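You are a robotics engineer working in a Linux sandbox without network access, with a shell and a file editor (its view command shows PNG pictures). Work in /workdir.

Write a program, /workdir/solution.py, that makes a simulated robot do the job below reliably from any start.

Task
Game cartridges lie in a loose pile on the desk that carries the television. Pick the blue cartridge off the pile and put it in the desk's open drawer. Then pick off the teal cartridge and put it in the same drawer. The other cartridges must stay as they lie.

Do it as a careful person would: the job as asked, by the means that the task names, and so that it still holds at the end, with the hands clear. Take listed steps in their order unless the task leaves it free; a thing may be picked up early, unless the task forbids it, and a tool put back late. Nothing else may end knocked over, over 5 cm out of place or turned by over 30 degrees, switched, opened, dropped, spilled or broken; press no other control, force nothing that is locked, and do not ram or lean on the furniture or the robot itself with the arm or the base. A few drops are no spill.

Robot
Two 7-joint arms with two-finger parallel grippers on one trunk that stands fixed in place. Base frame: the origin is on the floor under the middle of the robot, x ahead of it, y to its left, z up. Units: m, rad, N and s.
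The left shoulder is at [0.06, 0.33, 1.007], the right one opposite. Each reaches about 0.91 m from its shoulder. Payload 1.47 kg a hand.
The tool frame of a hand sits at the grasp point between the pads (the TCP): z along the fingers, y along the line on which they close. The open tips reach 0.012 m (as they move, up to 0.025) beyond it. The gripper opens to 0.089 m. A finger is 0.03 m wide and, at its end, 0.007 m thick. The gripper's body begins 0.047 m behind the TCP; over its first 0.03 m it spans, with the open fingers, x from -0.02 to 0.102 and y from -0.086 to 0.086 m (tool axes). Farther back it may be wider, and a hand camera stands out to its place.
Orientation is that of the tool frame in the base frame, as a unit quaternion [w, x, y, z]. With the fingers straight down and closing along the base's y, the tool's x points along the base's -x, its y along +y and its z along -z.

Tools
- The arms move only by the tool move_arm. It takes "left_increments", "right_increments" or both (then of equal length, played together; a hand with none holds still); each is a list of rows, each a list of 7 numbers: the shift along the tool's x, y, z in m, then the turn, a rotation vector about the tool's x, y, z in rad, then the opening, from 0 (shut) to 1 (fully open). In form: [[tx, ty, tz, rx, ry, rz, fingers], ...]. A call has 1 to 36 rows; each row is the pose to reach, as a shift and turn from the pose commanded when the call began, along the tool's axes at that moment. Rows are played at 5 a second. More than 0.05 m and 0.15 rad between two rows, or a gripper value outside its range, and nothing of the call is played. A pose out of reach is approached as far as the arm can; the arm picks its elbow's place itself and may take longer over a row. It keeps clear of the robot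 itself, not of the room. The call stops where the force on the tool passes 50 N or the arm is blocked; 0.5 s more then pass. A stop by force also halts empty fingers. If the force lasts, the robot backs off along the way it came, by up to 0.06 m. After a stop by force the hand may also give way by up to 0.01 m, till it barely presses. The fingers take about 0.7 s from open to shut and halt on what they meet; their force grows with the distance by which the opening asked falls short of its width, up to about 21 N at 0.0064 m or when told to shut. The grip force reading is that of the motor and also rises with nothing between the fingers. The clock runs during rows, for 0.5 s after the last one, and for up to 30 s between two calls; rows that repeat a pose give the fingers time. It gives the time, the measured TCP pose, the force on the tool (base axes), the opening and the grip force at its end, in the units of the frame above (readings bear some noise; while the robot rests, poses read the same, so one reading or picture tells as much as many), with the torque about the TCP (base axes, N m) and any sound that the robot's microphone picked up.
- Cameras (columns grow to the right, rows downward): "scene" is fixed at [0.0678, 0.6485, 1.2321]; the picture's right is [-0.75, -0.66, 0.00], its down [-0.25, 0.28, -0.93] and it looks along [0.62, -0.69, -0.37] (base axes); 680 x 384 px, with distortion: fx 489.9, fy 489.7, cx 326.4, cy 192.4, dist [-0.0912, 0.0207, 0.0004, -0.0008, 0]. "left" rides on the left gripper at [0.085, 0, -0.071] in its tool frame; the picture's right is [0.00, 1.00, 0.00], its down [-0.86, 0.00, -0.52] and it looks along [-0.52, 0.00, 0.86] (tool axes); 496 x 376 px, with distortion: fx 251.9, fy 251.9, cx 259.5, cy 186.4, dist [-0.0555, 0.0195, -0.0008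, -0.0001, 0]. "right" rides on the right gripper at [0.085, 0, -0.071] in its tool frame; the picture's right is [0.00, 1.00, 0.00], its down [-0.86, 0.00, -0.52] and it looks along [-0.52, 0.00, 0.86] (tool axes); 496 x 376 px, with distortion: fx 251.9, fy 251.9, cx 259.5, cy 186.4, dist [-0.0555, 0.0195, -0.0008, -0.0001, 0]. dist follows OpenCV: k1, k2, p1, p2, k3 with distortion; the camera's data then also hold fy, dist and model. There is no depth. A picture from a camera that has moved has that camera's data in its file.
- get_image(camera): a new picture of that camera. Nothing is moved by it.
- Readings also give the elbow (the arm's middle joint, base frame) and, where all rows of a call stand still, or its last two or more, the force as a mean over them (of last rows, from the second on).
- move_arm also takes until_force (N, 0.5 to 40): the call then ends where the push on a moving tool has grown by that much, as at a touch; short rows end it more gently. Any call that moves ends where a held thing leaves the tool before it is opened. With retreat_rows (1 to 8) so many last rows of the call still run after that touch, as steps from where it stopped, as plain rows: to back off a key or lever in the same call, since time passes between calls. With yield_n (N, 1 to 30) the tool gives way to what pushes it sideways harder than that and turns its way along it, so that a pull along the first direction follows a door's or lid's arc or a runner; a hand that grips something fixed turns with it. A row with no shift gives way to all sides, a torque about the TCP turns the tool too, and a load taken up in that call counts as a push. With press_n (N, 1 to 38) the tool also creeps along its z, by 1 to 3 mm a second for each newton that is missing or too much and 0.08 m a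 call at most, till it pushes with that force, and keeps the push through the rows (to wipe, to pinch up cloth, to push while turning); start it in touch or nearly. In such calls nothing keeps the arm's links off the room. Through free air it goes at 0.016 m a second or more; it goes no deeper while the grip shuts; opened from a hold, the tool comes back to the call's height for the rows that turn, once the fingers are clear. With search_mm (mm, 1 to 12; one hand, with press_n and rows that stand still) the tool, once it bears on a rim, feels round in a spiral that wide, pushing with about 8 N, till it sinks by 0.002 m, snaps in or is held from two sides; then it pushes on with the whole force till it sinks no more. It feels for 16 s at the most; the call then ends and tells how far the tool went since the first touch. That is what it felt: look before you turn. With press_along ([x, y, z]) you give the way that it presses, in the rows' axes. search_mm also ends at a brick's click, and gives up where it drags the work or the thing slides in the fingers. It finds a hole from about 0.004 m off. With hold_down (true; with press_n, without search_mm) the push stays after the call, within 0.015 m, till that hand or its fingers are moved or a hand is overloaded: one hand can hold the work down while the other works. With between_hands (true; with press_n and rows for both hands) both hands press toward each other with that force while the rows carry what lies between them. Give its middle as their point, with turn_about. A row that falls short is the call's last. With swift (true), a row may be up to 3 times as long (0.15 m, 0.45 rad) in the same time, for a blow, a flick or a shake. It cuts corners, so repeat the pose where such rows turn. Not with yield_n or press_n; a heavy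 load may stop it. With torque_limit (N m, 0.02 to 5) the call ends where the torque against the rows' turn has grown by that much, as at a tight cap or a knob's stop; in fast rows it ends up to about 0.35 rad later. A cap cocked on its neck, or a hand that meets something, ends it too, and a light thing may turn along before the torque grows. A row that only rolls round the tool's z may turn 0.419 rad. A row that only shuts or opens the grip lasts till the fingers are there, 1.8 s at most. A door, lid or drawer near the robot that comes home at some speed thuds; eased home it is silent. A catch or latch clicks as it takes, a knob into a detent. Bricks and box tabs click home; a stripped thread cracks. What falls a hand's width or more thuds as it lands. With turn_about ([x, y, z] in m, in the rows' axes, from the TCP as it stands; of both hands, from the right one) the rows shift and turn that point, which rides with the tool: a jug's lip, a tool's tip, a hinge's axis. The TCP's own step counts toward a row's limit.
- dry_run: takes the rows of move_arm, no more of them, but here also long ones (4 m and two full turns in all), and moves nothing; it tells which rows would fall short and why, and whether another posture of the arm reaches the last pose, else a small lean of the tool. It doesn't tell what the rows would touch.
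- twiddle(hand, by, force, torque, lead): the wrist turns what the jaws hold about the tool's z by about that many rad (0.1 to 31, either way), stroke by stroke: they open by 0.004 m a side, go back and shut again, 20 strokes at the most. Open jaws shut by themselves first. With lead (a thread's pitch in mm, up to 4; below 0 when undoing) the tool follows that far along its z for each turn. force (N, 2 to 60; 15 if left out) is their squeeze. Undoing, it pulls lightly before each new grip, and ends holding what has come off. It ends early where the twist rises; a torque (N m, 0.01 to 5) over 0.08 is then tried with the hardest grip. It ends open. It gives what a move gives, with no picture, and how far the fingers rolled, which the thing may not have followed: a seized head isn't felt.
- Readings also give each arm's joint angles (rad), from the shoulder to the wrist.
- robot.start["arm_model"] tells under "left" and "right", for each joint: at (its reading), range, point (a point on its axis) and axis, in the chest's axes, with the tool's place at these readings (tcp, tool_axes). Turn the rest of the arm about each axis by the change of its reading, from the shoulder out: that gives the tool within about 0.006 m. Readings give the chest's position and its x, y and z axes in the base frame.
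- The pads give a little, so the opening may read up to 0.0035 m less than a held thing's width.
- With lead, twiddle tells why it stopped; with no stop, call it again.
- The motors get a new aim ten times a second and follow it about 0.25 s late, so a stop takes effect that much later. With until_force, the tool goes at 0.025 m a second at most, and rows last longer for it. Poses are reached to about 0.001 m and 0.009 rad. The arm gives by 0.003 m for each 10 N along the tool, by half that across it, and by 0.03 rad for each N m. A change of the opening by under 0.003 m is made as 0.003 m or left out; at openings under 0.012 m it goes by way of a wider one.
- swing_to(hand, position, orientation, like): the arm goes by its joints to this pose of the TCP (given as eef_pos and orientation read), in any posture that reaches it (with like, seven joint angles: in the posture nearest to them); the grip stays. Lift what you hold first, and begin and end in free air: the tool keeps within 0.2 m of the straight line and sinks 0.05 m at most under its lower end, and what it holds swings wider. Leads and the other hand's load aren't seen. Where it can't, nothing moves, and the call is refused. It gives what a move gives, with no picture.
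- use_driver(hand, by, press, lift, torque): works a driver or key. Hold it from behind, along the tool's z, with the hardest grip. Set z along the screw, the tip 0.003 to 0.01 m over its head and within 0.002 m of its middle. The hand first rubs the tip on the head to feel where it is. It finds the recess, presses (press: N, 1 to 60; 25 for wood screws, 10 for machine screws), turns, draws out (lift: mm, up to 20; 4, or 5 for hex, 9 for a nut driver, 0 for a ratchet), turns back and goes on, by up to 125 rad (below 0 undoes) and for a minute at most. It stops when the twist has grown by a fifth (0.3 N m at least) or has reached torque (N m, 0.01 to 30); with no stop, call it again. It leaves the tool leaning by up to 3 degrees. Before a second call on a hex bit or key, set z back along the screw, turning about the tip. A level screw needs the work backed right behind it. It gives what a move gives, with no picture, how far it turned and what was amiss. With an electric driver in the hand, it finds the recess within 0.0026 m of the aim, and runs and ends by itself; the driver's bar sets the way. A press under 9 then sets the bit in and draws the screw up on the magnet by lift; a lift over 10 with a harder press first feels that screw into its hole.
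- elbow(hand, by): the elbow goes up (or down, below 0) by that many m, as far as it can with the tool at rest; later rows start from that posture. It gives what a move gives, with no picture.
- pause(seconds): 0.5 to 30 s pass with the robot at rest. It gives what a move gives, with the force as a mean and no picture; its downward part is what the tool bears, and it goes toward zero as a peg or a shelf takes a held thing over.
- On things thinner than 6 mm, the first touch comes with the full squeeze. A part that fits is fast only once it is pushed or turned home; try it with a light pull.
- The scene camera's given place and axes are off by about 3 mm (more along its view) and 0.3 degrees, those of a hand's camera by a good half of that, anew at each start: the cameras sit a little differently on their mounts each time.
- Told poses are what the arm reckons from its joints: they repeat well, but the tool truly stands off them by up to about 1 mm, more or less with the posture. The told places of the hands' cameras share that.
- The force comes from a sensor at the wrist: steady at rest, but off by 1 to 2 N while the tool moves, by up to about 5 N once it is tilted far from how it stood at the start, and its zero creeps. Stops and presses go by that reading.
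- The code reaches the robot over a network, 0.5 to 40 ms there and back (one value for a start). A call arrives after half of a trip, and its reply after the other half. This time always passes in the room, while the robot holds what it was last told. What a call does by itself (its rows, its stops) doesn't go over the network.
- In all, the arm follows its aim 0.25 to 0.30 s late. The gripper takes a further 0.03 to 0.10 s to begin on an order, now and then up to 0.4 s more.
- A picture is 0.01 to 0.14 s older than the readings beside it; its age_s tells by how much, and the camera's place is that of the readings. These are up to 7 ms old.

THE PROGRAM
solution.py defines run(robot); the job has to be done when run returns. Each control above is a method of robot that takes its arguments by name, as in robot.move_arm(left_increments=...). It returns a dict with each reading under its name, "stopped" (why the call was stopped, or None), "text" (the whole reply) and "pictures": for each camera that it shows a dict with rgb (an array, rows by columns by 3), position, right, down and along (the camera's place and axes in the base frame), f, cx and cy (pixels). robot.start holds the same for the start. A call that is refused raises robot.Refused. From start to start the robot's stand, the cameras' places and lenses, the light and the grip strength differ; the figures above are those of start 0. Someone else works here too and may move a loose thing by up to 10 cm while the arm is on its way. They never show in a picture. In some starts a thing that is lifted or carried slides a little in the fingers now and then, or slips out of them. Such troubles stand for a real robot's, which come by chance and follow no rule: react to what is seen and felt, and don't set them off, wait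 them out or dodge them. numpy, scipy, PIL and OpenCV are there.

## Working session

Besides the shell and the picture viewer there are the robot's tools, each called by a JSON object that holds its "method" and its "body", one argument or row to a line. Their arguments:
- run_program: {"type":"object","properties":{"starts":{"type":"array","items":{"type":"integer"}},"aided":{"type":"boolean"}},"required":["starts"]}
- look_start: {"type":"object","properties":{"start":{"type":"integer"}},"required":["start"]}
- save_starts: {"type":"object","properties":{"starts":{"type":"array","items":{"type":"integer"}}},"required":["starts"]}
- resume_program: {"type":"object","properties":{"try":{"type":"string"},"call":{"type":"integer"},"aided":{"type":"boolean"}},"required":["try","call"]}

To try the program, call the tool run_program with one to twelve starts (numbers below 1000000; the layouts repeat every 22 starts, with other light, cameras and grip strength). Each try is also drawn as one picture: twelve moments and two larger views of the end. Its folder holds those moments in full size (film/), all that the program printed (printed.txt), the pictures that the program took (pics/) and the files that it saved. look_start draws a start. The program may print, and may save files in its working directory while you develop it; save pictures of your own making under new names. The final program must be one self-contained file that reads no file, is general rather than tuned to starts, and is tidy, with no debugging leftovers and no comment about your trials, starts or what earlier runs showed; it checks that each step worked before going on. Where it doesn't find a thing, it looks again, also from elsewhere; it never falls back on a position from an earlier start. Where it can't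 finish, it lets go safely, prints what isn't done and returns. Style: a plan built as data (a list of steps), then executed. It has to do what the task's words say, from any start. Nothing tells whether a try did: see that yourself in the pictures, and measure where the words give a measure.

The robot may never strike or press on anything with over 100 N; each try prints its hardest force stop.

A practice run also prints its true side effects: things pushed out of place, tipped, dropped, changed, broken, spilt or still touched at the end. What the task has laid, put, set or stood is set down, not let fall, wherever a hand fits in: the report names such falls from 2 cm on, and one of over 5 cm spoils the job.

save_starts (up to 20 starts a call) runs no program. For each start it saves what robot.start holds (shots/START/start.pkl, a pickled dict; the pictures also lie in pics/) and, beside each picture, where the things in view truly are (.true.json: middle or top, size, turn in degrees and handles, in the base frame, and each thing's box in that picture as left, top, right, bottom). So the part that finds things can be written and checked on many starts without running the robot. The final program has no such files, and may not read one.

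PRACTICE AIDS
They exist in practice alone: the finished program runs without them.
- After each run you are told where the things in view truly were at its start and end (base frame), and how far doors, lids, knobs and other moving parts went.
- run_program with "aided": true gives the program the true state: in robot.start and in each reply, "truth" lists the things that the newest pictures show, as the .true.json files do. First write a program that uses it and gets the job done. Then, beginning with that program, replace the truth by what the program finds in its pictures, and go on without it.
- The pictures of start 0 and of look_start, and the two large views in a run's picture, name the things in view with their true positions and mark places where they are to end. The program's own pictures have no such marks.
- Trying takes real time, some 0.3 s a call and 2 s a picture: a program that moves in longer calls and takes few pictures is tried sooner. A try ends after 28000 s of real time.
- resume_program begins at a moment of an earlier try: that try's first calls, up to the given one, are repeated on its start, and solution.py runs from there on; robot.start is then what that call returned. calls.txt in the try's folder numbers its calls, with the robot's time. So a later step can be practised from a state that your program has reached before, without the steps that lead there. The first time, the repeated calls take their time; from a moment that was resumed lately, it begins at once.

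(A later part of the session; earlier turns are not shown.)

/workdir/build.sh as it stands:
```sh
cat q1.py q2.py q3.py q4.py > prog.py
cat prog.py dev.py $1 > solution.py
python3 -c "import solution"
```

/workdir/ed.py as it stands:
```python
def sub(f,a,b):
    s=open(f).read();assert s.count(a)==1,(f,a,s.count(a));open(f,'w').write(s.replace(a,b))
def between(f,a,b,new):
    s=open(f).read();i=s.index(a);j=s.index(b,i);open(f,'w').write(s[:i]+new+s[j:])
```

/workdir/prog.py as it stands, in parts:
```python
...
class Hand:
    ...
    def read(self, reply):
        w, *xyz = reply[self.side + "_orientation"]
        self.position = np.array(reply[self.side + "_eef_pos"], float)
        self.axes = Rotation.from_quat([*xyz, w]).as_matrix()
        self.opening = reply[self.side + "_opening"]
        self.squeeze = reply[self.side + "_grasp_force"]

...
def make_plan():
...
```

```bash
cd /workdir && python3 summ.py '015_*'; grep -h "> choose" runs/015_start3[146]/log.txt | head -14; ls runs | tail -6; sh build.sh
```

```text
015_start31 r/h0/t40/b0/d8 r/h0/t40/b0/d8 l/h0/t40/b8/d18 r/h0/t40/b0/d8 l/h0/t44/b20/d18 | F5.8 fall [3, 6] others [9, 9, 3, 0] q6min -0.2
015_start34 r/h0/t40/b0/d8 l/h0/t52/b8/d18 r/h0/t40/b0/d8 l/h0/t52/b14/d18 l/h0/t40/b0/d10 l/h0/t40/b0/d10 | F1.4 fall [] others [0, 0, 0, 1] q6min -0.4
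015_start36 r/h0/t40/b0/d8 l/h0/t40/b8/d18 r/h0/t40/b0/d8 r/h0/t44/b8/d18 | F2.8 fall [2, 2] others [0, 0, 0, 0] q6min -0.2
015_start37 r/h0/t40/b0/d8 r/h0/t40/b0/d8 l/h0/t40/b0/d8 r/h0/t40/b0/d8 r/h0/t52/b8/d18 | F1.8 fall [0, 6] others [0, 0, 0, 0] q6min -0.2
  > choose [(16, 'r'), (16, 'r'), (16, 'r'), (16, 'r'), (16, 'l')]
  > choose [(16, 'r'), (16, 'r'), (16, 'r'), (16, 'r'), (16, 'r')]
  > choose [(16, 'r'), (16, 'r'), (16, 'r'), (16, 'r'), (16, 'r')]
  > choose [(16, 'r'), (16, 'r'), (16, 'r'), (16, 'l'), (16, 'l')]
  > choose [(16, 'r'), (16, 'r'), (16, 'r'), (16, 'r'), (16, 'r')]
  > choose [(16, 'r'), (16, 'r'), (16, 'r'), (16, 'r'), (16, 'r')]
  > choose [(16, 'r'), (16, 'r'), (16, 'r'), (16, 'r'), (16, 'r')]
  > choose [(16, 'r'), (16, 'r'), (16, 'r'), (16, 'r'), (16, 'r')]
  > choose [(16, 'r'), (16, 'r'), (16, 'r'), (16, 'r'), (16, 'r')]
  > choose [(16, 'r'), (16, 'r'), (16, 'r'), (16, 'r'), (16, 'r')]
  > choose [(16, 'r'), (16, 'r'), (16, 'r'), (16, 'r'), (16, 'r')]
  > choose [(16, 'r'), (16, 'r'), (16, 'r'), (16, 'r'), (16, 'r')]
  > choose [(16, 'r'), (16, 'r'), (16, 'r'), (16, 'r'), (16, 'r')]
  > choose [(16, 'r'), (16, 'r'), (16, 'r'), (16, 'r'), (16, 'r')]
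014_start38
014_start39
015_start31
015_start34
015_start36
015_start37
```

{"method": "run_program", "body": {
  "starts": [44,45,47,50],
  "aided": true
}}

```text
start 44: the program ran to its end; ended at 205 s after 125 calls; force stops 0; side effects: none; picture: runs/016_start44/film.png
truly, at the start (base frame, m): game cartridge middle [0.843, -0.055, 0.83], turned -45.0 degrees; near maple desk drawer compartment top [0.804, 0.156, 0.678], turned -132.0 degrees; game cartridge middle [0.838, -0.06, 0.818], turned -45.0 degrees; game cartridge middle [0.9, -0.012, 0.818], turned -45.0 degrees
truly, at the end (base frame, m): game cartridge middle [0.875, 0.252, 0.684], turned -62.0 degrees; near maple desk drawer compartment top [0.804, 0.156, 0.678], turned -132.0 degrees; game cartridge middle [0.797, 0.187, 0.684], turned -42.0 degrees; game cartridge middle [0.9, -0.012, 0.818], turned -45.0 degrees
truly, parts that move: near maple desk drawer slides from 0 (shut) to 280 (open) mm: 280 at the start, 280 to 280 on the way, 280 at the end; television source button slides from 0 (shut) to 3 (open) mm: -0 at the start, -0 to -0 on the way, -0 at the end; television power button slides from 0 (shut) to 3 (open) mm: -0 at the start, -0 to -0 on the way, -0 at the end
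Both cartridges lie in the drawer.

start 45: the program ran to its end; ended at 215 s after 125 calls; force stops 0; side effects: none; picture: runs/016_start45/film.png
truly, at the start (base frame, m): game cartridge middle [0.737, -0.019, 0.83], turned -45.0 degrees; near maple desk drawer compartment top [0.698, 0.192, 0.678], turned -132.0 degrees; game cartridge middle [0.732, -0.024, 0.818], turned -45.0 degrees; game cartridge middle [0.794, 0.023, 0.818], turned -45.0 degrees; game cartridge middle [0.734, -0.037, 0.806], turned -45.0 degrees; near maple desk drawer middle [0.677, 0.214, 0.699], slid to 0.28 (shut 0.0, open 0.28); game cartridge middle [0.785, 0.029, 0.806], turned -45.0 degrees
truly, at the end (base frame, m): game cartridge middle [0.759, 0.307, 0.684], turned -41.0 degrees; near maple desk drawer compartment top [0.698, 0.192, 0.678], turned -132.0 degrees; game cartridge middle [0.7, 0.239, 0.684], turned -41.0 degrees; game cartridge middle [0.794, 0.023, 0.818], turned -45.0 degrees
truly, parts that move: near maple desk drawer slides from 0 (shut) to 280 (open) mm: 280 at the start, 280 to 280 on the way, 280 at the end; television source button slides from 0 (shut) to 3 (open) mm: -0 at the start, -0 to -0 on the way, -0 at the end; television power button slides from 0 (shut) to 3 (open) mm: -0 at the start, -0 to -0 on the way, -0 at the end
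Both cartridges lie in the drawer.

start 47: the program ran to its end; ended at 211 s after 125 calls; force stops 0; side effects: none; picture: runs/016_start47/film.png
truly, at the start (base frame, m): game cartridge middle [0.843, -0.055, 0.83], turned -45.0 degrees; near maple desk drawer compartment top [0.804, 0.156, 0.678], turned -132.0 degrees; game cartridge middle [0.838, -0.06, 0.818], turned -45.0 degrees; game cartridge middle [0.9, -0.012, 0.818], turned -45.0 degrees
truly, at the end (base frame, m): game cartridge middle [0.872, 0.253, 0.684], turned -52.0 degrees; near maple desk drawer compartment top [0.804, 0.156, 0.678], turned -132.0 degrees; game cartridge middle [0.797, 0.187, 0.684], turned -43.0 degrees; game cartridge middle [0.9, -0.012, 0.818], turned -45.0 degrees
truly, parts that move: near maple desk drawer slides from 0 (shut) to 280 (open) mm: 280 at the start, 280 to 280 on the way, 280 at the end; television source button slides from 0 (shut) to 3 (open) mm: -0 at the start, -0 to -0 on the way, -0 at the end; television power button slides from 0 (shut) to 3 (open) mm: -0 at the start, -0 to -0 on the way, -0 at the end
Both cartridges lie in the drawer.

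start 50: the program ran to its end; ended at 208 s after 125 calls; force stops 0; side effects: none; picture: runs/016_start50/film.png
truly, at the start (base frame, m): game cartridge middle [0.843, -0.055, 0.83], turned -45.0 degrees; near maple desk drawer compartment top [0.804, 0.156, 0.678], turned -132.0 degrees; game cartridge middle [0.838, -0.06, 0.818], turned -45.0 degrees; game cartridge middle [0.9, -0.012, 0.818], turned -45.0 degrees
truly, at the end (base frame, m): game cartridge middle [0.878, 0.26, 0.684], turned -52.0 degrees; near maple desk drawer compartment top [0.804, 0.156, 0.678], turned -132.0 degrees; game cartridge middle [0.803, 0.194, 0.684], turned -42.0 degrees; game cartridge middle [0.9, -0.012, 0.818], turned -45.0 degrees
truly, parts that move: near maple desk drawer slides from 0 (shut) to 280 (open) mm: 280 at the start, 280 to 280 on the way, 280 at the end; television source button slides from 0 (shut) to 3 (open) mm: -0 at the start, -0 to -0 on the way, -0 at the end; television power button slides from 0 (shut) to 3 (open) mm: -0 at the start, -0 to -0 on the way, -0 at the end
Both cartridges lie in the drawer.
```

```bash
cd /workdir; python3 summ.py '016_*'; grep -h "> choose" runs/016_start4[47]/log.txt runs/016_start50/log.txt; python3 - <<'EOF'
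import ast,re
src=open('prog.py').read()
t=ast.parse(src)
names=[]
for n in ast.walk(t):
    if isinstance(n,(ast.FunctionDef,ast.ClassDef)): names.append(n.name)
    if isinstance(n,ast.Assign):
        for tg in n.targets:
            for m in ast.walk(tg):
                if isinstance(m,ast.Name) and isinstance(m.ctx,ast.Store): names.append(m.id)
                if isinstance(m,ast.Attribute) and isinstance(m.ctx,ast.Store): names.append(m.attr)
    if isinstance(n,(ast.Import,ast.ImportFrom)):
        names+= [a.asname or a.name for a in n.names]
for n in sorted(set(names)):
    if len(re.findall(r'\b'+re.escape(n)+r'\b',src))<2: print('once:',n)
# unused locals
for f in ast.walk(t):
    if isinstance(f,ast.FunctionDef):
        st={m.id for m in ast.walk(f) if isinstance(m,ast.Name) and isinstance(m.ctx,ast.Store)}|{a.arg for a in f.args.args}
        ld={m.id for m in ast.walk(f) if isinstance(m,ast.Name) and isinstance(m.ctx,ast.Load)}
        if st-ld-{'_','self'}: print(f.name, st-ld)
print(len(src.splitlines()), max(map(len,src.splitlines())))
EOF
```

```text
016_start44 r/h0/t40/b0/d8 l/h0/t44/b8/d18 r/h0/t40/b0/d8 l/h0/t48/b8/d18 | F3.1 fall [5, 5] others [0, 1, 0, 1] q6min -0.1
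016_start45 r/h0/t40/b0/d8 l/h0/t40/b8/d18 r/h0/t40/b0/d8 l/h0/t52/b8/d18 | F3.4 fall [6, 6] others [0, 0, 1, 0] q6min -0.3
016_start47 r/h0/t40/b0/d8 l/h0/t52/b8/d18 r/h0/t40/b0/d8 l/h0/t40/b14/d18 | F3.3 fall [6, 6] others [0, 1, 0, 0] q6min -0.1
016_start50 r/h0/t40/b0/d8 l/h0/t52/b8/d18 r/h0/t40/b0/d8 l/h0/t40/b14/d18 | F1.3 fall [6, 3] others [0, 1, 0, 1] q6min -0.1
  > choose [(16, 'r'), (16, 'r'), (16, 'r'), (16, 'r'), (16, 'r')]
  > choose [(16, 'r'), (16, 'r'), (16, 'l'), (16, 'l'), (16, 'l')]
  > choose [(16, 'r'), (16, 'r'), (16, 'r'), (16, 'r'), (16, 'r')]
  > choose [(16, 'r'), (16, 'r'), (16, 'l'), (16, 'l'), (16, 'l')]
  > choose [(16, 'r'), (16, 'r'), (16, 'r'), (16, 'r'), (16, 'r')]
  > choose [(16, 'r'), (16, 'r'), (16, 'r'), (16, 'r'), (16, 'r')]
  > choose [(16, 'r'), (16, 'r'), (16, 'r'), (16, 'r'), (16, 'r')]
  > choose [(16, 'r'), (16, 'r'), (16, 'r'), (16, 'r'), (16, 'r')]
  > choose [(16, 'r'), (16, 'r'), (16, 'r'), (16, 'r'), (16, 'r')]
  > choose [(16, 'r'), (16, 'r'), (16, 'r'), (16, 'l'), (16, 'l')]
  > choose [(16, 'r'), (16, 'r'), (16, 'r'), (16, 'r'), (16, 'r')]
  > choose [(16, 'r'), (16, 'r'), (16, 'r'), (16, 'l'), (16, 'l')]
1008 116
```

View /workdir/runs/016_start47/film.png

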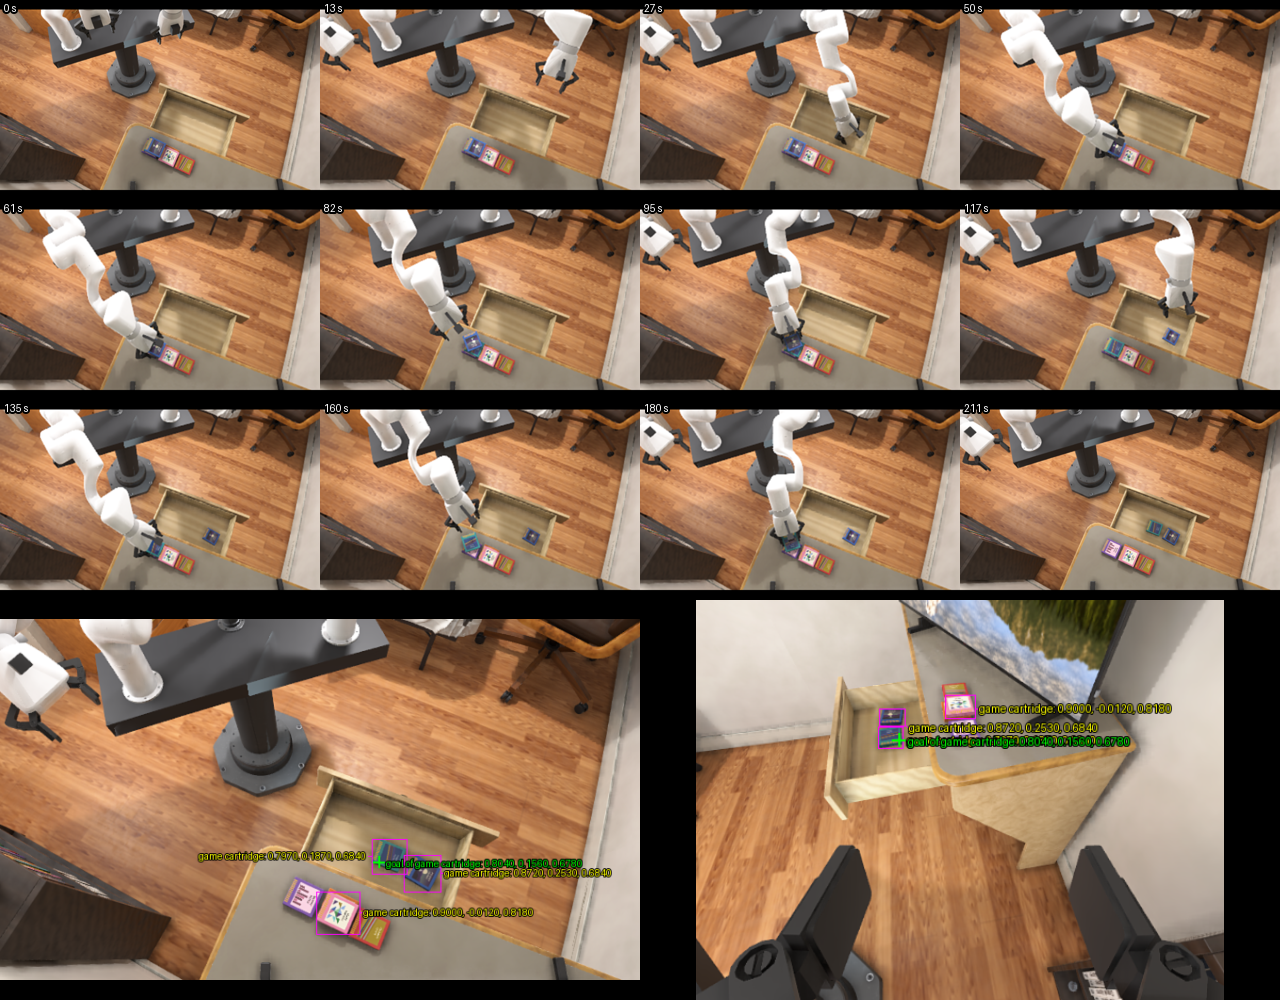

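```bash
cd /workdir && sed -n '/-- gripping/,/^@dataclass/p' q4.py; grep -n -i -E "truth|start [0-9]|trial|debug|open\(|pickle|run [0-9]" prog.py
```

```text
    # -- gripping

    def in_drawer(self, colour):
        return self.drawer.holds(self.boxes[colour])

    def choose(self, colour, options):
        """The best of these (room, place, grip); a line along which the fingers were blocked comes last."""
        box, choices = self.boxes[colour], []
        for room, place, grip in options:
            room = min(room, grip.room(self.drawer, box))
            blocked = sum(abs(wrap(box.yaw + grip.heading - line, np.pi)) < 0.4 for line in self.blocked[colour])
            if room > 0.005:
                choices.append((room - grip.drawback() - 0.05 * blocked, place, grip))
        if not choices:
            raise Trouble(f"neither hand has room to move the {colour} cartridge")
        return max(choices, key=lambda choice: choice[0])[1:]

    def may_ease(self, colour):
        return self.eased[colour] < EASINGS and len(self.blocked[colour]) < BLOCKINGS

    def deep_grips(self, colour):
        """The grips whose fingers pass the whole edge, clear of a support that has come well into view."""
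        box = self.boxes[colour]
        if not self.eased[colour] or self.support.score < 0.4 or len(self.blocked[colour]) >= BLOCKINGS:
            return []
        return [grip for grip in grips(self.hands, box, (.008, .014, .02), DEEP)
                if grip.passes(box, self.support) and grip.room(self.drawer, box) > 0.008]

    def feel_top(self, colour, grip):
        """Touch the cartridge's top with half-shut fingers, to know its height exactly."""
        hand, box = self.hand, self.boxes[colour]
        hand.fingers(OPEN / 2)
        position, axes = replace(grip, depth=0).pose(box)
        position = position + axes @ (lowest_corner(grip.width) - lowest_corner(hand.opening))
        hand.move((position + 0.014 * UP, axes), step=0.02)
        if not hand.lower(position - 0.010 * UP):
            raise Trouble(f"the fingers don't feel the {colour} cartridge")
        top = (hand.position + hand.axes @ lowest_corner(hand.opening))[2] + 0.0005
        error = top - THICK / 2 - box.centre[2]
        if abs(error) > 0.009:
            raise Trouble(f"the {colour} cartridge isn't at the height at which it was seen")
        self.seen_by.unseen += error
        self.boxes[colour] = replace(box, centre=box.centre + error * UP)
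        if self.support:
            self.support = replace(self.support, centre=self.support.centre + error * UP)
        hand.rise(hand.position[2] + 0.006)
        hand.fingers(OPEN)

    def take(self, colour, grip):
        hand = self.use(grip.hand, self.boxes[colour].centre)
        self.come_down(*grip.pose(self.boxes[colour]), 0.04)
        self.confirm(colour)
        if grip.depth < THICK and self.boxes[colour].flat:
            self.feel_top(colour, grip)
        position, axes = grip.pose(self.boxes[colour])
        hand.move((position + (grip.depth + 0.002) * UP, axes), step=0.02)
        if hand.lower(position):
            self.blocked[colour].append(self.boxes[colour].yaw + grip.heading)
            raise Trouble(f"the fingers meet something beside the {colour} cartridge")
        self.confirm(colour)
        hand.shut(grip)
        self.taken_from = hand.position, hand.axes

    def set_down(self, position):
        hand = self.hand
        if not hand.lower(position - 0.008 * UP):
            raise Trouble("nothing bears the cartridge at the height expected")
        hand.let_go()
        hand.rise(self.clear_height())

    # -- the steps

    def get_ready(self):
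        for hand in self.hands:
            hand.rise(hand.rest[0][2])
            hand.swing(*hand.rest)

    def find_pile(self):
        box = self.survey(HUES["blue"])
        if box is None:
            raise Trouble("no blue cartridge is in view")
        self.pile = box.centre

    def find_drawer(self):
        middle, angle = spot_drawer(self.views, self.pile)
        hand = self.nearest_hand(middle)
        heading = hand.heading_to(middle)
        heading += wrap(angle - heading, np.pi / 2)
        eyes = np.array([(-.08, .07, .38), (-.08, -.07, .38), (.03, 0, .38)]) @ turned(heading * UP).T
        hand.rise(self.clear_height() + 0.07)
        views = []
        for eye in eyes:
            hand.swing(*hand.viewpoint(middle + eye, middle, heading))
            views.append(hand.look())
        self.drawer = measure_drawer(views, middle, angle)

    def feel_floor(self):
        """Lower an empty hand into the drawer, where the first cartridge is to go."""
        drawer = self.drawer
        trials = [Grip(hand, 0, TILTS[2], 0.008, DEEP) for hand in self.hands]
        room, place, grip = max(((*place_in(drawer, grip, [], self.pile), grip) for grip in trials),
                                key=lambda trial: trial[0])
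        if room < 0.005:
            raise Trouble("neither hand has room in the drawer")
        hand = self.use(grip.hand, place.centre)
        position, axes = grip.pose(place)
        self.come_down(position, axes, USUAL_DEPTH)
        touched = hand.lower(position - 0.04 * UP)
        floor = (hand.position + hand.axes @ lowest_corner(hand.opening))[2]
        hand.rise(self.clear_height())
        if not touched or floor > drawer.rim - 0.04:
            raise Trouble("the drawer's floor isn't where it should be")
        drawer.floor = floor

    def find(self, colour):
        views = self.locate(colour)
        box, self.support = self.boxes[colour], None
        if box.flat and box.centre[2] > self.drawer.top + 0.75 * THICK:
            self.support = measure_support(views, box)

    def ease_out(self, colour):
        """Lay the cartridge across a corner of its support, till the fingers have room beside it."""
        if self.support is None or self.deep_grips(colour) or not self.may_ease(colour):
            return
        options = [(across_corner(self.support, grip), grip)
                   for grip in grips(self.hands, self.boxes[colour], (0,), SHALLOW)]
        _, grip = self.choose(colour, [(grip.room(self.drawer, place), place, grip) for place, grip in options])
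        self.take(colour, grip)
        self.eased[colour] += 1
        hand = self.hand
        place = across_corner(self.support, grip)
        position, axes = grip.pose(place)
        lift = 0.008 * UP
        hand.move((hand.position + lift, hand.axes), (position + lift, hand.axes), (position + lift, axes),
                  step=0.015)
        self.boxes[colour] = place
        self.set_down(position)
        self.find(colour)

    def pick(self, colour):
        """Take the cartridge with the best grip that also fits into the drawer, and lift it."""
        box = self.boxes[colour]
        options = self.deep_grips(colour) if self.support else list(grips(self.hands, box, (0,), FULL))
        if not options and self.may_ease(colour):
            raise Trouble(f"the fingers have no room beside the {colour} cartridge")
        stowed = [self.boxes[other] for other in self.boxes if self.in_drawer(other)]
        self.place, grip = self.choose(colour, [(*place_in(self.drawer, grip, stowed, self.pile), grip)
                                                for grip in options or grips(self.hands, box, (0,), SHALLOW)])
        self.take(colour, grip)
        hand = self.hand
        inward = 0.35 * (self.support.centre - box.centre) * [1, 1, 0] if self.support else 0
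        hand.move((hand.position + 0.012 * UP, hand.axes),
                  (np.r_[hand.position[:2], self.clear_height()] + inward, hand.axes), step=0.02)

    def put(self, colour):
        position, axes = self.hand.grip.pose(self.place)
        self.come_down(position, axes, SAG)
        self.boxes[colour] = self.place
        self.set_down(position)

    def check(self, colour):
        self.locate(colour)
        if not self.in_drawer(colour):
            raise Trouble(f"the {colour} cartridge doesn't lie in the drawer")


@dataclass
892:        trials = [Grip(hand, 0, TILTS[2], 0.008, DEEP) for hand in self.hands]
893:        room, place, grip = max(((*place_in(drawer, grip, [], self.pile), grip) for grip in trials),
894:                                key=lambda trial: trial[0])
```

```bash
cd /workdir && python3 - <<'EOF'
from ed import *
s=open('q4.py').read()
if 'trials' in s:
    sub('q4.py','trials = [Grip','options = [Grip')
    sub('q4.py','for grip in trials),','for grip in options),')
    sub('q4.py','key=lambda trial: trial[0])','key=lambda option: option[0])')
EOF
sh build.sh && cp prog.py solution.py && python3 -c "import solution; print(len(solution.make_plan()))" && cmp prog.py solution.py && tail -5 solution.py && md5sum solution.py
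```

```text
16


def run(robot):
    undone = execute(make_plan(), Job(robot))
    print("Not done: " + "; ".join(undone) + "." if undone else "Both cartridges lie in the drawer.")
0a4bab6f2772064bdb547c7ab223df4c  solution.py
```

{"method": "run_program", "body": {
  "starts": [110,111,112,113,114,115,116,117,118,119,120,121]
}}

```text
start 110: the program ran to its end; ended at 212 s after 125 calls; force stops 0; side effects: none; picture: runs/017_start110/film.png
truly, at the start (base frame, m): game cartridge middle [0.843, -0.055, 0.83], turned -45.0 degrees; near maple desk drawer compartment top [0.804, 0.157, 0.678], turned -132.0 degrees; game cartridge middle [0.838, -0.059, 0.818], turned -45.0 degrees; game cartridge middle [0.9, -0.012, 0.818], turned -45.0 degrees
truly, at the end (base frame, m): game cartridge middle [0.875, 0.251, 0.684], turned -62.0 degrees; near maple desk drawer compartment top [0.804, 0.157, 0.678], turned -132.0 degrees; game cartridge middle [0.799, 0.186, 0.684], turned -42.0 degrees; game cartridge middle [0.9, -0.012, 0.818], turned -45.0 degrees
truly, parts that move: near maple desk drawer slides from 0 (shut) to 280 (open) mm: 280 at the start, 280 to 280 on the way, 280 at the end; television source button slides from 0 (shut) to 3 (open) mm: -0 at the start, -0 to -0 on the way, -0 at the end; television power button slides from 0 (shut) to 3 (open) mm: -0 at the start, -0 to -0 on the way, -0 at the end
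Both cartridges lie in the drawer.

start 111: the program ran to its end; ended at 209 s after 125 calls; force stops 0; side effects: game cartridge was let fall 3 cm into its place; picture: runs/017_start111/film.png
truly, at the start (base frame, m): game cartridge middle [0.737, -0.02, 0.83], turned -45.0 degrees; near maple desk drawer compartment top [0.698, 0.192, 0.678], turned -132.0 degrees; game cartridge middle [0.732, -0.024, 0.818], turned -45.0 degrees; game cartridge middle [0.794, 0.023, 0.818], turned -45.0 degrees; near maple desk drawer middle [0.677, 0.214, 0.699], slid to 0.28 (shut 0.0, open 0.28)
truly, at the end (base frame, m): game cartridge middle [0.726, 0.335, 0.684], turned -50.0 degrees; near maple desk drawer compartment top [0.698, 0.192, 0.678], turned -132.0 degrees; game cartridge middle [0.772, 0.242, 0.684], turned -72.0 degrees; game cartridge middle [0.794, 0.023, 0.818], turned -45.0 degrees
truly, parts that move: near maple desk drawer slides from 0 (shut) to 280 (open) mm: 280 at the start, 280 to 280 on the way, 280 at the end; television source button slides from 0 (shut) to 3 (open) mm: -0 at the start, -0 to -0 on the way, -0 at the end; television power button slides from 0 (shut) to 3 (open) mm: -0 at the start, -0 to -0 on the way, -0 at the end
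Both cartridges lie in the drawer.

start 112: the program ran to its end; ended at 216 s after 125 calls; force stops 0; side effects: none; picture: runs/017_start112/film.png
truly, at the start (base frame, m): game cartridge middle [0.772, -0.055, 0.83], turned -45.0 degrees; near maple desk drawer compartment top [0.733, 0.157, 0.678], turned -132.0 degrees; game cartridge middle [0.768, -0.059, 0.818], turned -45.0 degrees; game cartridge middle [0.829, -0.012, 0.818], turned -45.0 degrees; game cartridge middle [0.769, -0.072, 0.806], turned -45.0 degrees
truly, at the end (base frame, m): game cartridge middle [0.799, 0.268, 0.684], turned -44.0 degrees; near maple desk drawer compartment top [0.733, 0.157, 0.678], turned -132.0 degrees; game cartridge middle [0.739, 0.202, 0.684], turned -44.0 degrees; game cartridge middle [0.829, -0.012, 0.818], turned -45.0 degrees
truly, parts that move: alarm clock hour button slides from 0 (shut) to 3 (open) mm: -0 at the start, -0 to -0 on the way, -0 at the end; near maple desk drawer slides from 0 (shut) to 280 (open) mm: 280 at the start, 280 to 280 on the way, 280 at the end; television source button slides from 0 (shut) to 3 (open) mm: -0 at the start, -0 to -0 on the way, -0 at the end; television power button slides from 0 (shut) to 3 (open) mm: -0 at the start, -0 to -0 on the way, -0 at the end
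Both cartridges lie in the drawer.

start 113: the program ran to its end; ended at 213 s after 125 calls; force stops 0; side effects: none; picture: runs/017_start113/film.png
truly, at the start (base frame, m): game cartridge middle [0.843, -0.055, 0.83], turned -45.0 degrees; near maple desk drawer compartment top [0.804, 0.157, 0.678], turned -132.0 degrees; game cartridge middle [0.838, -0.059, 0.818], turned -45.0 degrees; game cartridge middle [0.9, -0.012, 0.818], turned -45.0 degrees
truly, at the end (base frame, m): game cartridge middle [0.873, 0.256, 0.684], turned -52.0 degrees; near maple desk drawer compartment top [0.804, 0.157, 0.678], turned -132.0 degrees; game cartridge middle [0.8, 0.188, 0.684], turned -42.0 degrees; game cartridge middle [0.9, -0.012, 0.818], turned -45.0 degrees
truly, parts that move: near maple desk drawer slides from 0 (shut) to 280 (open) mm: 280 at the start, 280 to 280 on the way, 280 at the end; television source button slides from 0 (shut) to 3 (open) mm: -0 at the start, -0 to -0 on the way, -0 at the end; television power button slides from 0 (shut) to 3 (open) mm: -0 at the start, -0 to -0 on the way, -0 at the end
Both cartridges lie in the drawer.

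start 114: the program ran to its end; ended at 219 s after 125 calls; force stops 0; side effects: none; picture: runs/017_start114/film.png
truly, at the start (base frame, m): game cartridge middle [0.737, -0.02, 0.83], turned -45.0 degrees; near maple desk drawer compartment top [0.698, 0.192, 0.678], turned -132.0 degrees; game cartridge middle [0.732, -0.024, 0.818], turned -45.0 degrees; game cartridge middle [0.794, 0.023, 0.818], turned -45.0 degrees
truly, at the end (base frame, m): game cartridge middle [0.757, 0.307, 0.684], turned -42.0 degrees; near maple desk drawer compartment top [0.698, 0.192, 0.678], turned -132.0 degrees; game cartridge middle [0.69, 0.231, 0.684], turned -41.0 degrees; game cartridge middle [0.794, 0.023, 0.818], turned -45.0 degrees
truly, parts that move: near maple desk drawer slides from 0 (shut) to 280 (open) mm: 280 at the start, 280 to 280 on the way, 280 at the end; television source button slides from 0 (shut) to 3 (open) mm: -0 at the start, -0 to -0 on the way, -0 at the end; television power button slides from 0 (shut) to 3 (open) mm: -0 at the start, -0 to -0 on the way, -0 at the end
Both cartridges lie in the drawer.

start 115: the program ran to its end; ended at 211 s after 125 calls; force stops 0; side effects: none; picture: runs/017_start115/film.png
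truly, at the start (base frame, m): game cartridge middle [0.772, -0.055, 0.83], turned -45.0 degrees; near maple desk drawer compartment top [0.733, 0.157, 0.678], turned -132.0 degrees; game cartridge middle [0.768, -0.059, 0.818], turned -45.0 degrees; game cartridge middle [0.829, -0.012, 0.818], turned -45.0 degrees; game cartridge middle [0.769, -0.072, 0.806], turned -45.0 degrees
truly, at the end (base frame, m): game cartridge middle [0.803, 0.272, 0.684], turned -44.0 degrees; near maple desk drawer compartment top [0.733, 0.157, 0.678], turned -132.0 degrees; game cartridge middle [0.744, 0.204, 0.684], turned -43.0 degrees; game cartridge middle [0.829, -0.012, 0.818], turned -45.0 degrees
truly, parts that move: near maple desk drawer slides from 0 (shut) to 280 (open) mm: 280 at the start, 280 to 280 on the way, 280 at the end; television source button slides from 0 (shut) to 3 (open) mm: -0 at the start, -0 to -0 on the way, -0 at the end; television power button slides from 0 (shut) to 3 (open) mm: -0 at the start, -0 to -0 on the way, -0 at the end
Both cartridges lie in the drawer.

start 116: the program ran to its end; ended at 241 s after 147 calls; force stops 0; side effects: none; picture: runs/017_start116/film.png
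truly, at the start (base frame, m): game cartridge middle [0.843, -0.055, 0.83], turned -45.0 degrees; near maple desk drawer compartment top [0.804, 0.156, 0.678], turned -132.0 degrees; game cartridge middle [0.838, -0.06, 0.818], turned -45.0 degrees; game cartridge middle [0.9, -0.012, 0.818], turned -45.0 degrees
truly, at the end (base frame, m): game cartridge middle [0.875, 0.253, 0.684], turned -62.0 degrees; near maple desk drawer compartment top [0.804, 0.156, 0.678], turned -132.0 degrees; game cartridge middle [0.795, 0.188, 0.684], turned -42.0 degrees; game cartridge middle [0.9, -0.012, 0.818], turned -45.0 degrees
truly, parts that move: near maple desk drawer slides from 0 (shut) to 280 (open) mm: 280 at the start, 280 to 280 on the way, 280 at the end; television source button slides from 0 (shut) to 3 (open) mm: -0 at the start, -0 to -0 on the way, -0 at the end; television power button slides from 0 (shut) to 3 (open) mm: -0 at the start, -0 to -0 on the way, -0 at the end
Could not ease the teal cartridge out: the cartridge is no longer between the fingers.
Both cartridges lie in the drawer.

start 117: the program ran to its end; ended at 295 s after 172 calls; force stops 0; side effects: none; picture: runs/017_start117/film.png
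truly, at the start (base frame, m): game cartridge middle [0.737, -0.019, 0.83], turned -45.0 degrees; near maple desk drawer compartment top [0.698, 0.192, 0.678], turned -132.0 degrees; game cartridge middle [0.732, -0.024, 0.818], turned -45.0 degrees; game cartridge middle [0.794, 0.023, 0.818], turned -45.0 degrees; game cartridge middle [0.734, -0.037, 0.806], turned -45.0 degrees
truly, at the end (base frame, m): game cartridge middle [0.76, 0.309, 0.684], turned -41.0 degrees; near maple desk drawer compartment top [0.698, 0.192, 0.678], turned -132.0 degrees; game cartridge middle [0.702, 0.242, 0.684], turned -41.0 degrees; game cartridge middle [0.794, 0.024, 0.818], turned -45.0 degrees; alarm clock hour button middle [0.492, -0.725, 0.938], slid to -0.0 (shut 0.0, open 0.003); alarm clock minute button middle [0.463, -0.753, 0.938], slid to -0.0 (shut 0.0, open 0.003)
truly, parts that move: alarm clock hour button slides from 0 (shut) to 3 (open) mm: -0 at the start, -0 to -0 on the way, -0 at the end; alarm clock minute button slides from 0 (shut) to 3 (open) mm: -0 at the start, -0 to -0 on the way, -0 at the end; near maple desk drawer slides from 0 (shut) to 280 (open) mm: 280 at the start, 280 to 280 on the way, 280 at the end; television source button slides from 0 (shut) to 3 (open) mm: -0 at the start, -0 to -0 on the way, -0 at the end; television power button slides from 0 (shut) to 3 (open) mm: -0 at the start, -0 to -0 on the way, -0 at the end
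Could not pick the teal cartridge off the pile: the cartridge is no longer between the fingers.
Both cartridges lie in the drawer.

start 118: the program ran to its end; ended at 211 s after 125 calls; force stops 0; side effects: none; picture: runs/017_start118/film.png
truly, at the start (base frame, m): game cartridge middle [0.772, -0.055, 0.83], turned -45.0 degrees; near maple desk drawer compartment top [0.734, 0.156, 0.678], turned -132.0 degrees; game cartridge middle [0.768, -0.06, 0.818], turned -45.0 degrees; game cartridge middle [0.829, -0.012, 0.818], turned -45.0 degrees
truly, at the end (base frame, m): game cartridge middle [0.8, 0.266, 0.684], turned -43.0 degrees; near maple desk drawer compartment top [0.734, 0.156, 0.678], turned -132.0 degrees; game cartridge middle [0.734, 0.192, 0.684], turned -44.0 degrees; game cartridge middle [0.829, -0.012, 0.818], turned -45.0 degrees
truly, parts that move: near maple desk drawer slides from 0 (shut) to 280 (open) mm: 280 at the start, 280 to 280 on the way, 280 at the end; television source button slides from 0 (shut) to 3 (open) mm: -0 at the start, -0 to -0 on the way, -0 at the end; television power button slides from 0 (shut) to 3 (open) mm: -0 at the start, -0 to -0 on the way, -0 at the end
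Both cartridges lie in the drawer.

start 119: the program ran to its end; ended at 217 s after 125 calls; force stops 0; side effects: none; picture: runs/017_start119/film.png
truly, at the start (base frame, m): game cartridge middle [0.772, -0.055, 0.83], turned -45.0 degrees; near maple desk drawer compartment top [0.733, 0.157, 0.678], turned -132.0 degrees; game cartridge middle [0.768, -0.059, 0.818], turned -45.0 degrees; game cartridge middle [0.829, -0.012, 0.818], turned -45.0 degrees; game cartridge middle [0.769, -0.072, 0.806], turned -45.0 degrees
truly, at the end (base frame, m): game cartridge middle [0.799, 0.274, 0.684], turned -43.0 degrees; near maple desk drawer compartment top [0.733, 0.157, 0.678], turned -132.0 degrees; game cartridge middle [0.737, 0.206, 0.684], turned -44.0 degrees; game cartridge middle [0.829, -0.012, 0.818], turned -45.0 degrees
truly, parts that move: near maple desk drawer slides from 0 (shut) to 280 (open) mm: 280 at the start, 280 to 280 on the way, 280 at the end; television source button slides from 0 (shut) to 3 (open) mm: -0 at the start, -0 to -0 on the way, -0 at the end; television power button slides from 0 (shut) to 3 (open) mm: -0 at the start, -0 to -0 on the way, -0 at the end
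Both cartridges lie in the drawer.

start 120: the program ran to its end; ended at 210 s after 125 calls; force stops 0; side effects: none; picture: runs/017_start120/film.png
truly, at the start (base frame, m): game cartridge middle [0.772, -0.055, 0.83], turned -45.0 degrees; near maple desk drawer compartment top [0.734, 0.156, 0.678], turned -132.0 degrees; game cartridge middle [0.768, -0.06, 0.818], turned -45.0 degrees; game cartridge middle [0.829, -0.012, 0.818], turned -45.0 degrees
truly, at the end (base frame, m): game cartridge middle [0.799, 0.27, 0.684], turned -44.0 degrees; near maple desk drawer compartment top [0.734, 0.156, 0.678], turned -132.0 degrees; game cartridge middle [0.738, 0.202, 0.684], turned -44.0 degrees; game cartridge middle [0.829, -0.012, 0.818], turned -45.0 degrees
truly, parts that move: near maple desk drawer slides from 0 (shut) to 280 (open) mm: 280 at the start, 280 to 280 on the way, 280 at the end; television source button slides from 0 (shut) to 3 (open) mm: -0 at the start, -0 to -0 on the way, -0 at the end; television power button slides from 0 (shut) to 3 (open) mm: -0 at the start, -0 to -0 on the way, -0 at the end
Both cartridges lie in the drawer.

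start 121: the program ran to its end; ended at 213 s after 125 calls; force stops 0; side effects: none; picture: runs/017_start121/film.png
truly, at the start (base frame, m): game cartridge middle [0.772, -0.055, 0.83], turned -45.0 degrees; near maple desk drawer compartment top [0.733, 0.157, 0.678], turned -132.0 degrees; game cartridge middle [0.768, -0.059, 0.818], turned -45.0 degrees; game cartridge middle [0.829, -0.012, 0.818], turned -45.0 degrees; game cartridge middle [0.769, -0.072, 0.806], turned -45.0 degrees
truly, at the end (base frame, m): game cartridge middle [0.799, 0.269, 0.684], turned -44.0 degrees; near maple desk drawer compartment top [0.733, 0.157, 0.678], turned -132.0 degrees; game cartridge middle [0.739, 0.202, 0.684], turned -43.0 degrees; game cartridge middle [0.83, -0.012, 0.818], turned -45.0 degrees
truly, parts that move: near maple desk drawer slides from 0 (shut) to 280 (open) mm: 280 at the start, 280 to 280 on the way, 280 at the end; television source button slides from 0 (shut) to 3 (open) mm: -0 at the start, -0 to -0 on the way, -0 at the end; television power button slides from 0 (shut) to 3 (open) mm: -0 at the start, -0 to -0 on the way, -0 at the end
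Both cartridges lie in the drawer.
```

View /workdir/runs/017_start111/film.png

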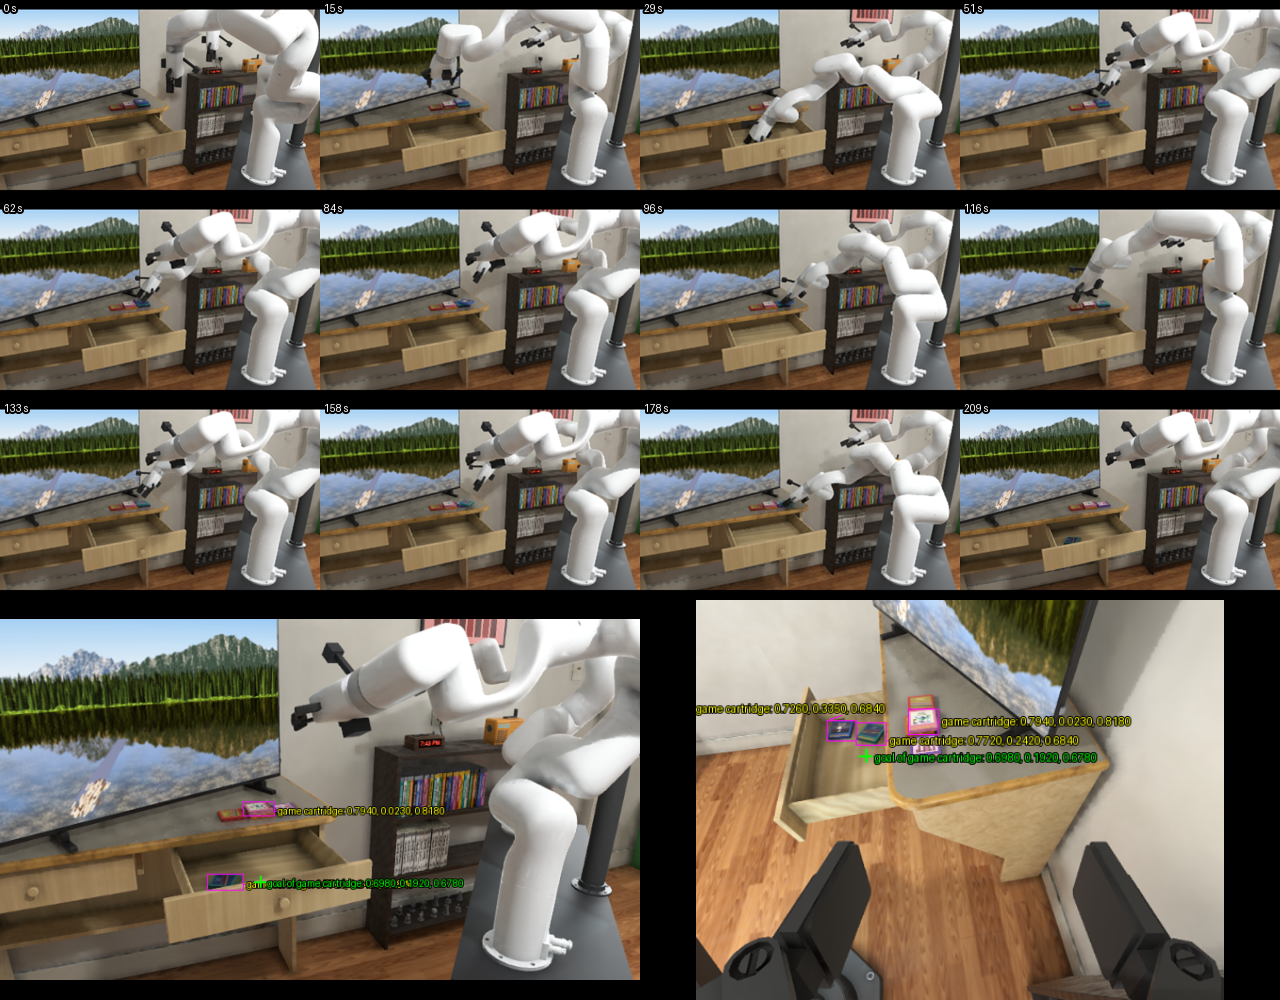

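```bash
cd /workdir; cp solution.py v17.py; ls runs/017_start111 runs/017_start111/pics | head -70; cut -c1-200 runs/017_start111/calls.txt | head -130
```

```text
runs/017_start111:
calls.txt
film
film.png
pics
printed.txt
solution.py

runs/017_start111/pics:
000_left.json
000_left.png
000_right.json
000_right.png
000_scene.json
000_scene.png
006_scene.json
006_scene.png
007_left.json
007_left.png
008_right.json
008_right.png
012_left.json
012_left.png
014_left.json
014_left.png
016_left.json
016_left.png
027_right.json
027_right.png
030_right.json
030_right.png
032_right.json
032_right.png
035_right.json
035_right.png
045_right.json
045_right.png
054_right.json
054_right.png
056_right.json
056_right.png
058_right.json
058_right.png
065_left.json
065_left.png
068_left.json
068_left.png
079_left.json
079_left.png
081_left.json
081_left.png
083_left.json
083_left.png
090_right.json
090_right.png
092_right.json
092_right.png
094_right.json
094_right.png
097_right.json
097_right.png
106_right.json
106_right.png
114_right.json
114_right.png
116_right.json
116_right.png
119_right.json
119_right.png
125_left.json
1 2.0 s move_arm
2 4.8 s swing_to
3 6.1 s move_arm
4 8.7 s swing_to
5 8.7 s get_image
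6 8.7 s get_image
7 8.8 s get_image
8 12.6 s swing_to
9 14.8 s swing_to
10 14.9 s get_image
11 16.2 s swing_to
12 16.2 s get_image
13 17.8 s swing_to
14 17.8 s get_image
15 23.4 s move_arm
16 29.5 s move_arm
17 31.8 s move_arm
18 33.4 s move_arm
19 37.1 s swing_to
20 39.6 s swing_to
21 41.1 s move_arm
22 41.1 s get_image
23 42.7 s move_arm
24 42.8 s get_image
25 44.1 s move_arm
26 44.1 s get_image
27 50.8 s move_arm
28 50.8 s get_image
29 52.8 s move_arm
30 54.0 s move_arm
31 56.3 s move_arm
32 57.4 s move_arm
33 59.4 s move_arm
34 60.5 s move_arm
35 61.9 s move_arm
36 61.9 s get_image
37 63.9 s move_arm
38 67.3 s move_arm
39 68.6 s move_arm
40 70.4 s move_arm
41 71.7 s move_arm
42 73.7 s move_arm
43 73.7 s get_image
44 75.3 s move_arm
45 75.3 s get_image
46 76.7 s move_arm
47 76.7 s get_image
48 83.8 s move_arm
49 86.1 s swing_to
50 88.6 s swing_to
51 91.0 s move_arm
52 91.0 s get_image
53 92.2 s move_arm
54 94.3 s move_arm
55 94.4 s get_image
56 96.4 s move_arm
57 98.1 s move_arm
58 102.9 s move_arm
59 104.1 s move_arm
60 105.8 s move_arm
61 108.0 s move_arm
62 110.3 s move_arm
63 110.3 s get_image
64 112.1 s move_arm
65 112.1 s get_image
66 113.5 s move_arm
67 113.5 s get_image
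68 116.2 s move_arm
69 119.2 s swing_to
70 121.5 s swing_to
71 123.1 s move_arm
72 123.1 s get_image
73 124.7 s move_arm
74 124.7 s get_image
75 126.1 s move_arm
76 126.1 s get_image
77 133.0 s move_arm
78 133.0 s get_image
79 135.1 s move_arm
80 136.2 s move_arm
81 138.2 s move_arm
82 139.4 s move_arm
83 141.3 s move_arm
84 142.5 s move_arm
85 143.8 s move_arm
86 143.8 s get_image
87 145.8 s move_arm
88 148.8 s move_arm
89 149.9 s move_arm
90 151.6 s move_arm
91 153.0 s move_arm
92 154.8 s move_arm
93 154.8 s get_image
94 156.4 s move_arm
95 156.4 s get_image
96 157.8 s move_arm
97 157.8 s get_image
98 166.0 s move_arm
99 168.2 s swing_to
100 170.5 s swing_to
101 173.1 s move_arm
102 173.1 s get_image
103 174.3 s move_arm
104 176.2 s move_arm
105 176.3 s get_image
106 178.3 s move_arm
107 180.0 s move_arm
108 184.4 s move_arm
109 187.8 s move_arm
110 189.5 s move_arm
111 191.9 s move_arm
112 193.8 s move_arm
113 193.8 s get_image
114 195.4 s move_arm
115 195.4 s get_image
116 196.8 s move_arm
117 196.8 s get_image
118 200.2 s move_arm
119 200.2 s get_image
120 202.1 s move_arm
121 202.1 s get_image
122 203.5 s move_arm
123 203.5 s get_image
124 206.3 s move_arm
125 209.3 s swing_to
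```

```bash
cd /workdir && sh build.sh
```

```text
(no output)
```

{"method": "run_program", "body": {
  "starts": [111],
  "aided": true
}}

```text
start 111: the program ran to its end; ended at 272 s after 161 calls; force stops 0; side effects: none; picture: runs/018_start111/film.png
truly, at the start (base frame, m): game cartridge middle [0.737, -0.02, 0.83], turned -45.0 degrees; near maple desk drawer compartment top [0.698, 0.192, 0.678], turned -132.0 degrees; game cartridge middle [0.732, -0.024, 0.818], turned -45.0 degrees; game cartridge middle [0.794, 0.023, 0.818], turned -45.0 degrees; near maple desk drawer middle [0.677, 0.214, 0.699], slid to 0.28 (shut 0.0, open 0.28)
truly, at the end (base frame, m): game cartridge middle [0.756, 0.309, 0.684], turned -41.0 degrees; near maple desk drawer compartment top [0.698, 0.192, 0.678], turned -132.0 degrees; game cartridge middle [0.697, 0.242, 0.684], turned -41.0 degrees; game cartridge middle [0.794, 0.024, 0.818], turned -45.0 degrees
truly, parts that move: near maple desk drawer slides from 0 (shut) to 280 (open) mm: 280 at the start, 280 to 280 on the way, 280 at the end; alarm clock hour button slides from 0 (shut) to 3 (open) mm: -0 at the start, -0 to -0 on the way, -0 at the end; alarm clock minute button slides from 0 (shut) to 3 (open) mm: -0 at the start, -0 to -0 on the way, -0 at the end; television source button slides from 0 (shut) to 3 (open) mm: -0 at the start, -0 to -0 on the way, -0 at the end; television power button slides from 0 (shut) to 3 (open) mm: -0 at the start, -0 to -0 on the way, -0 at the end
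Could not feel the drawer's floor: the drawer's floor isn't where it should be.
Could not feel the drawer's floor: the drawer's floor isn't where it should be.
Both cartridges lie in the drawer.
```

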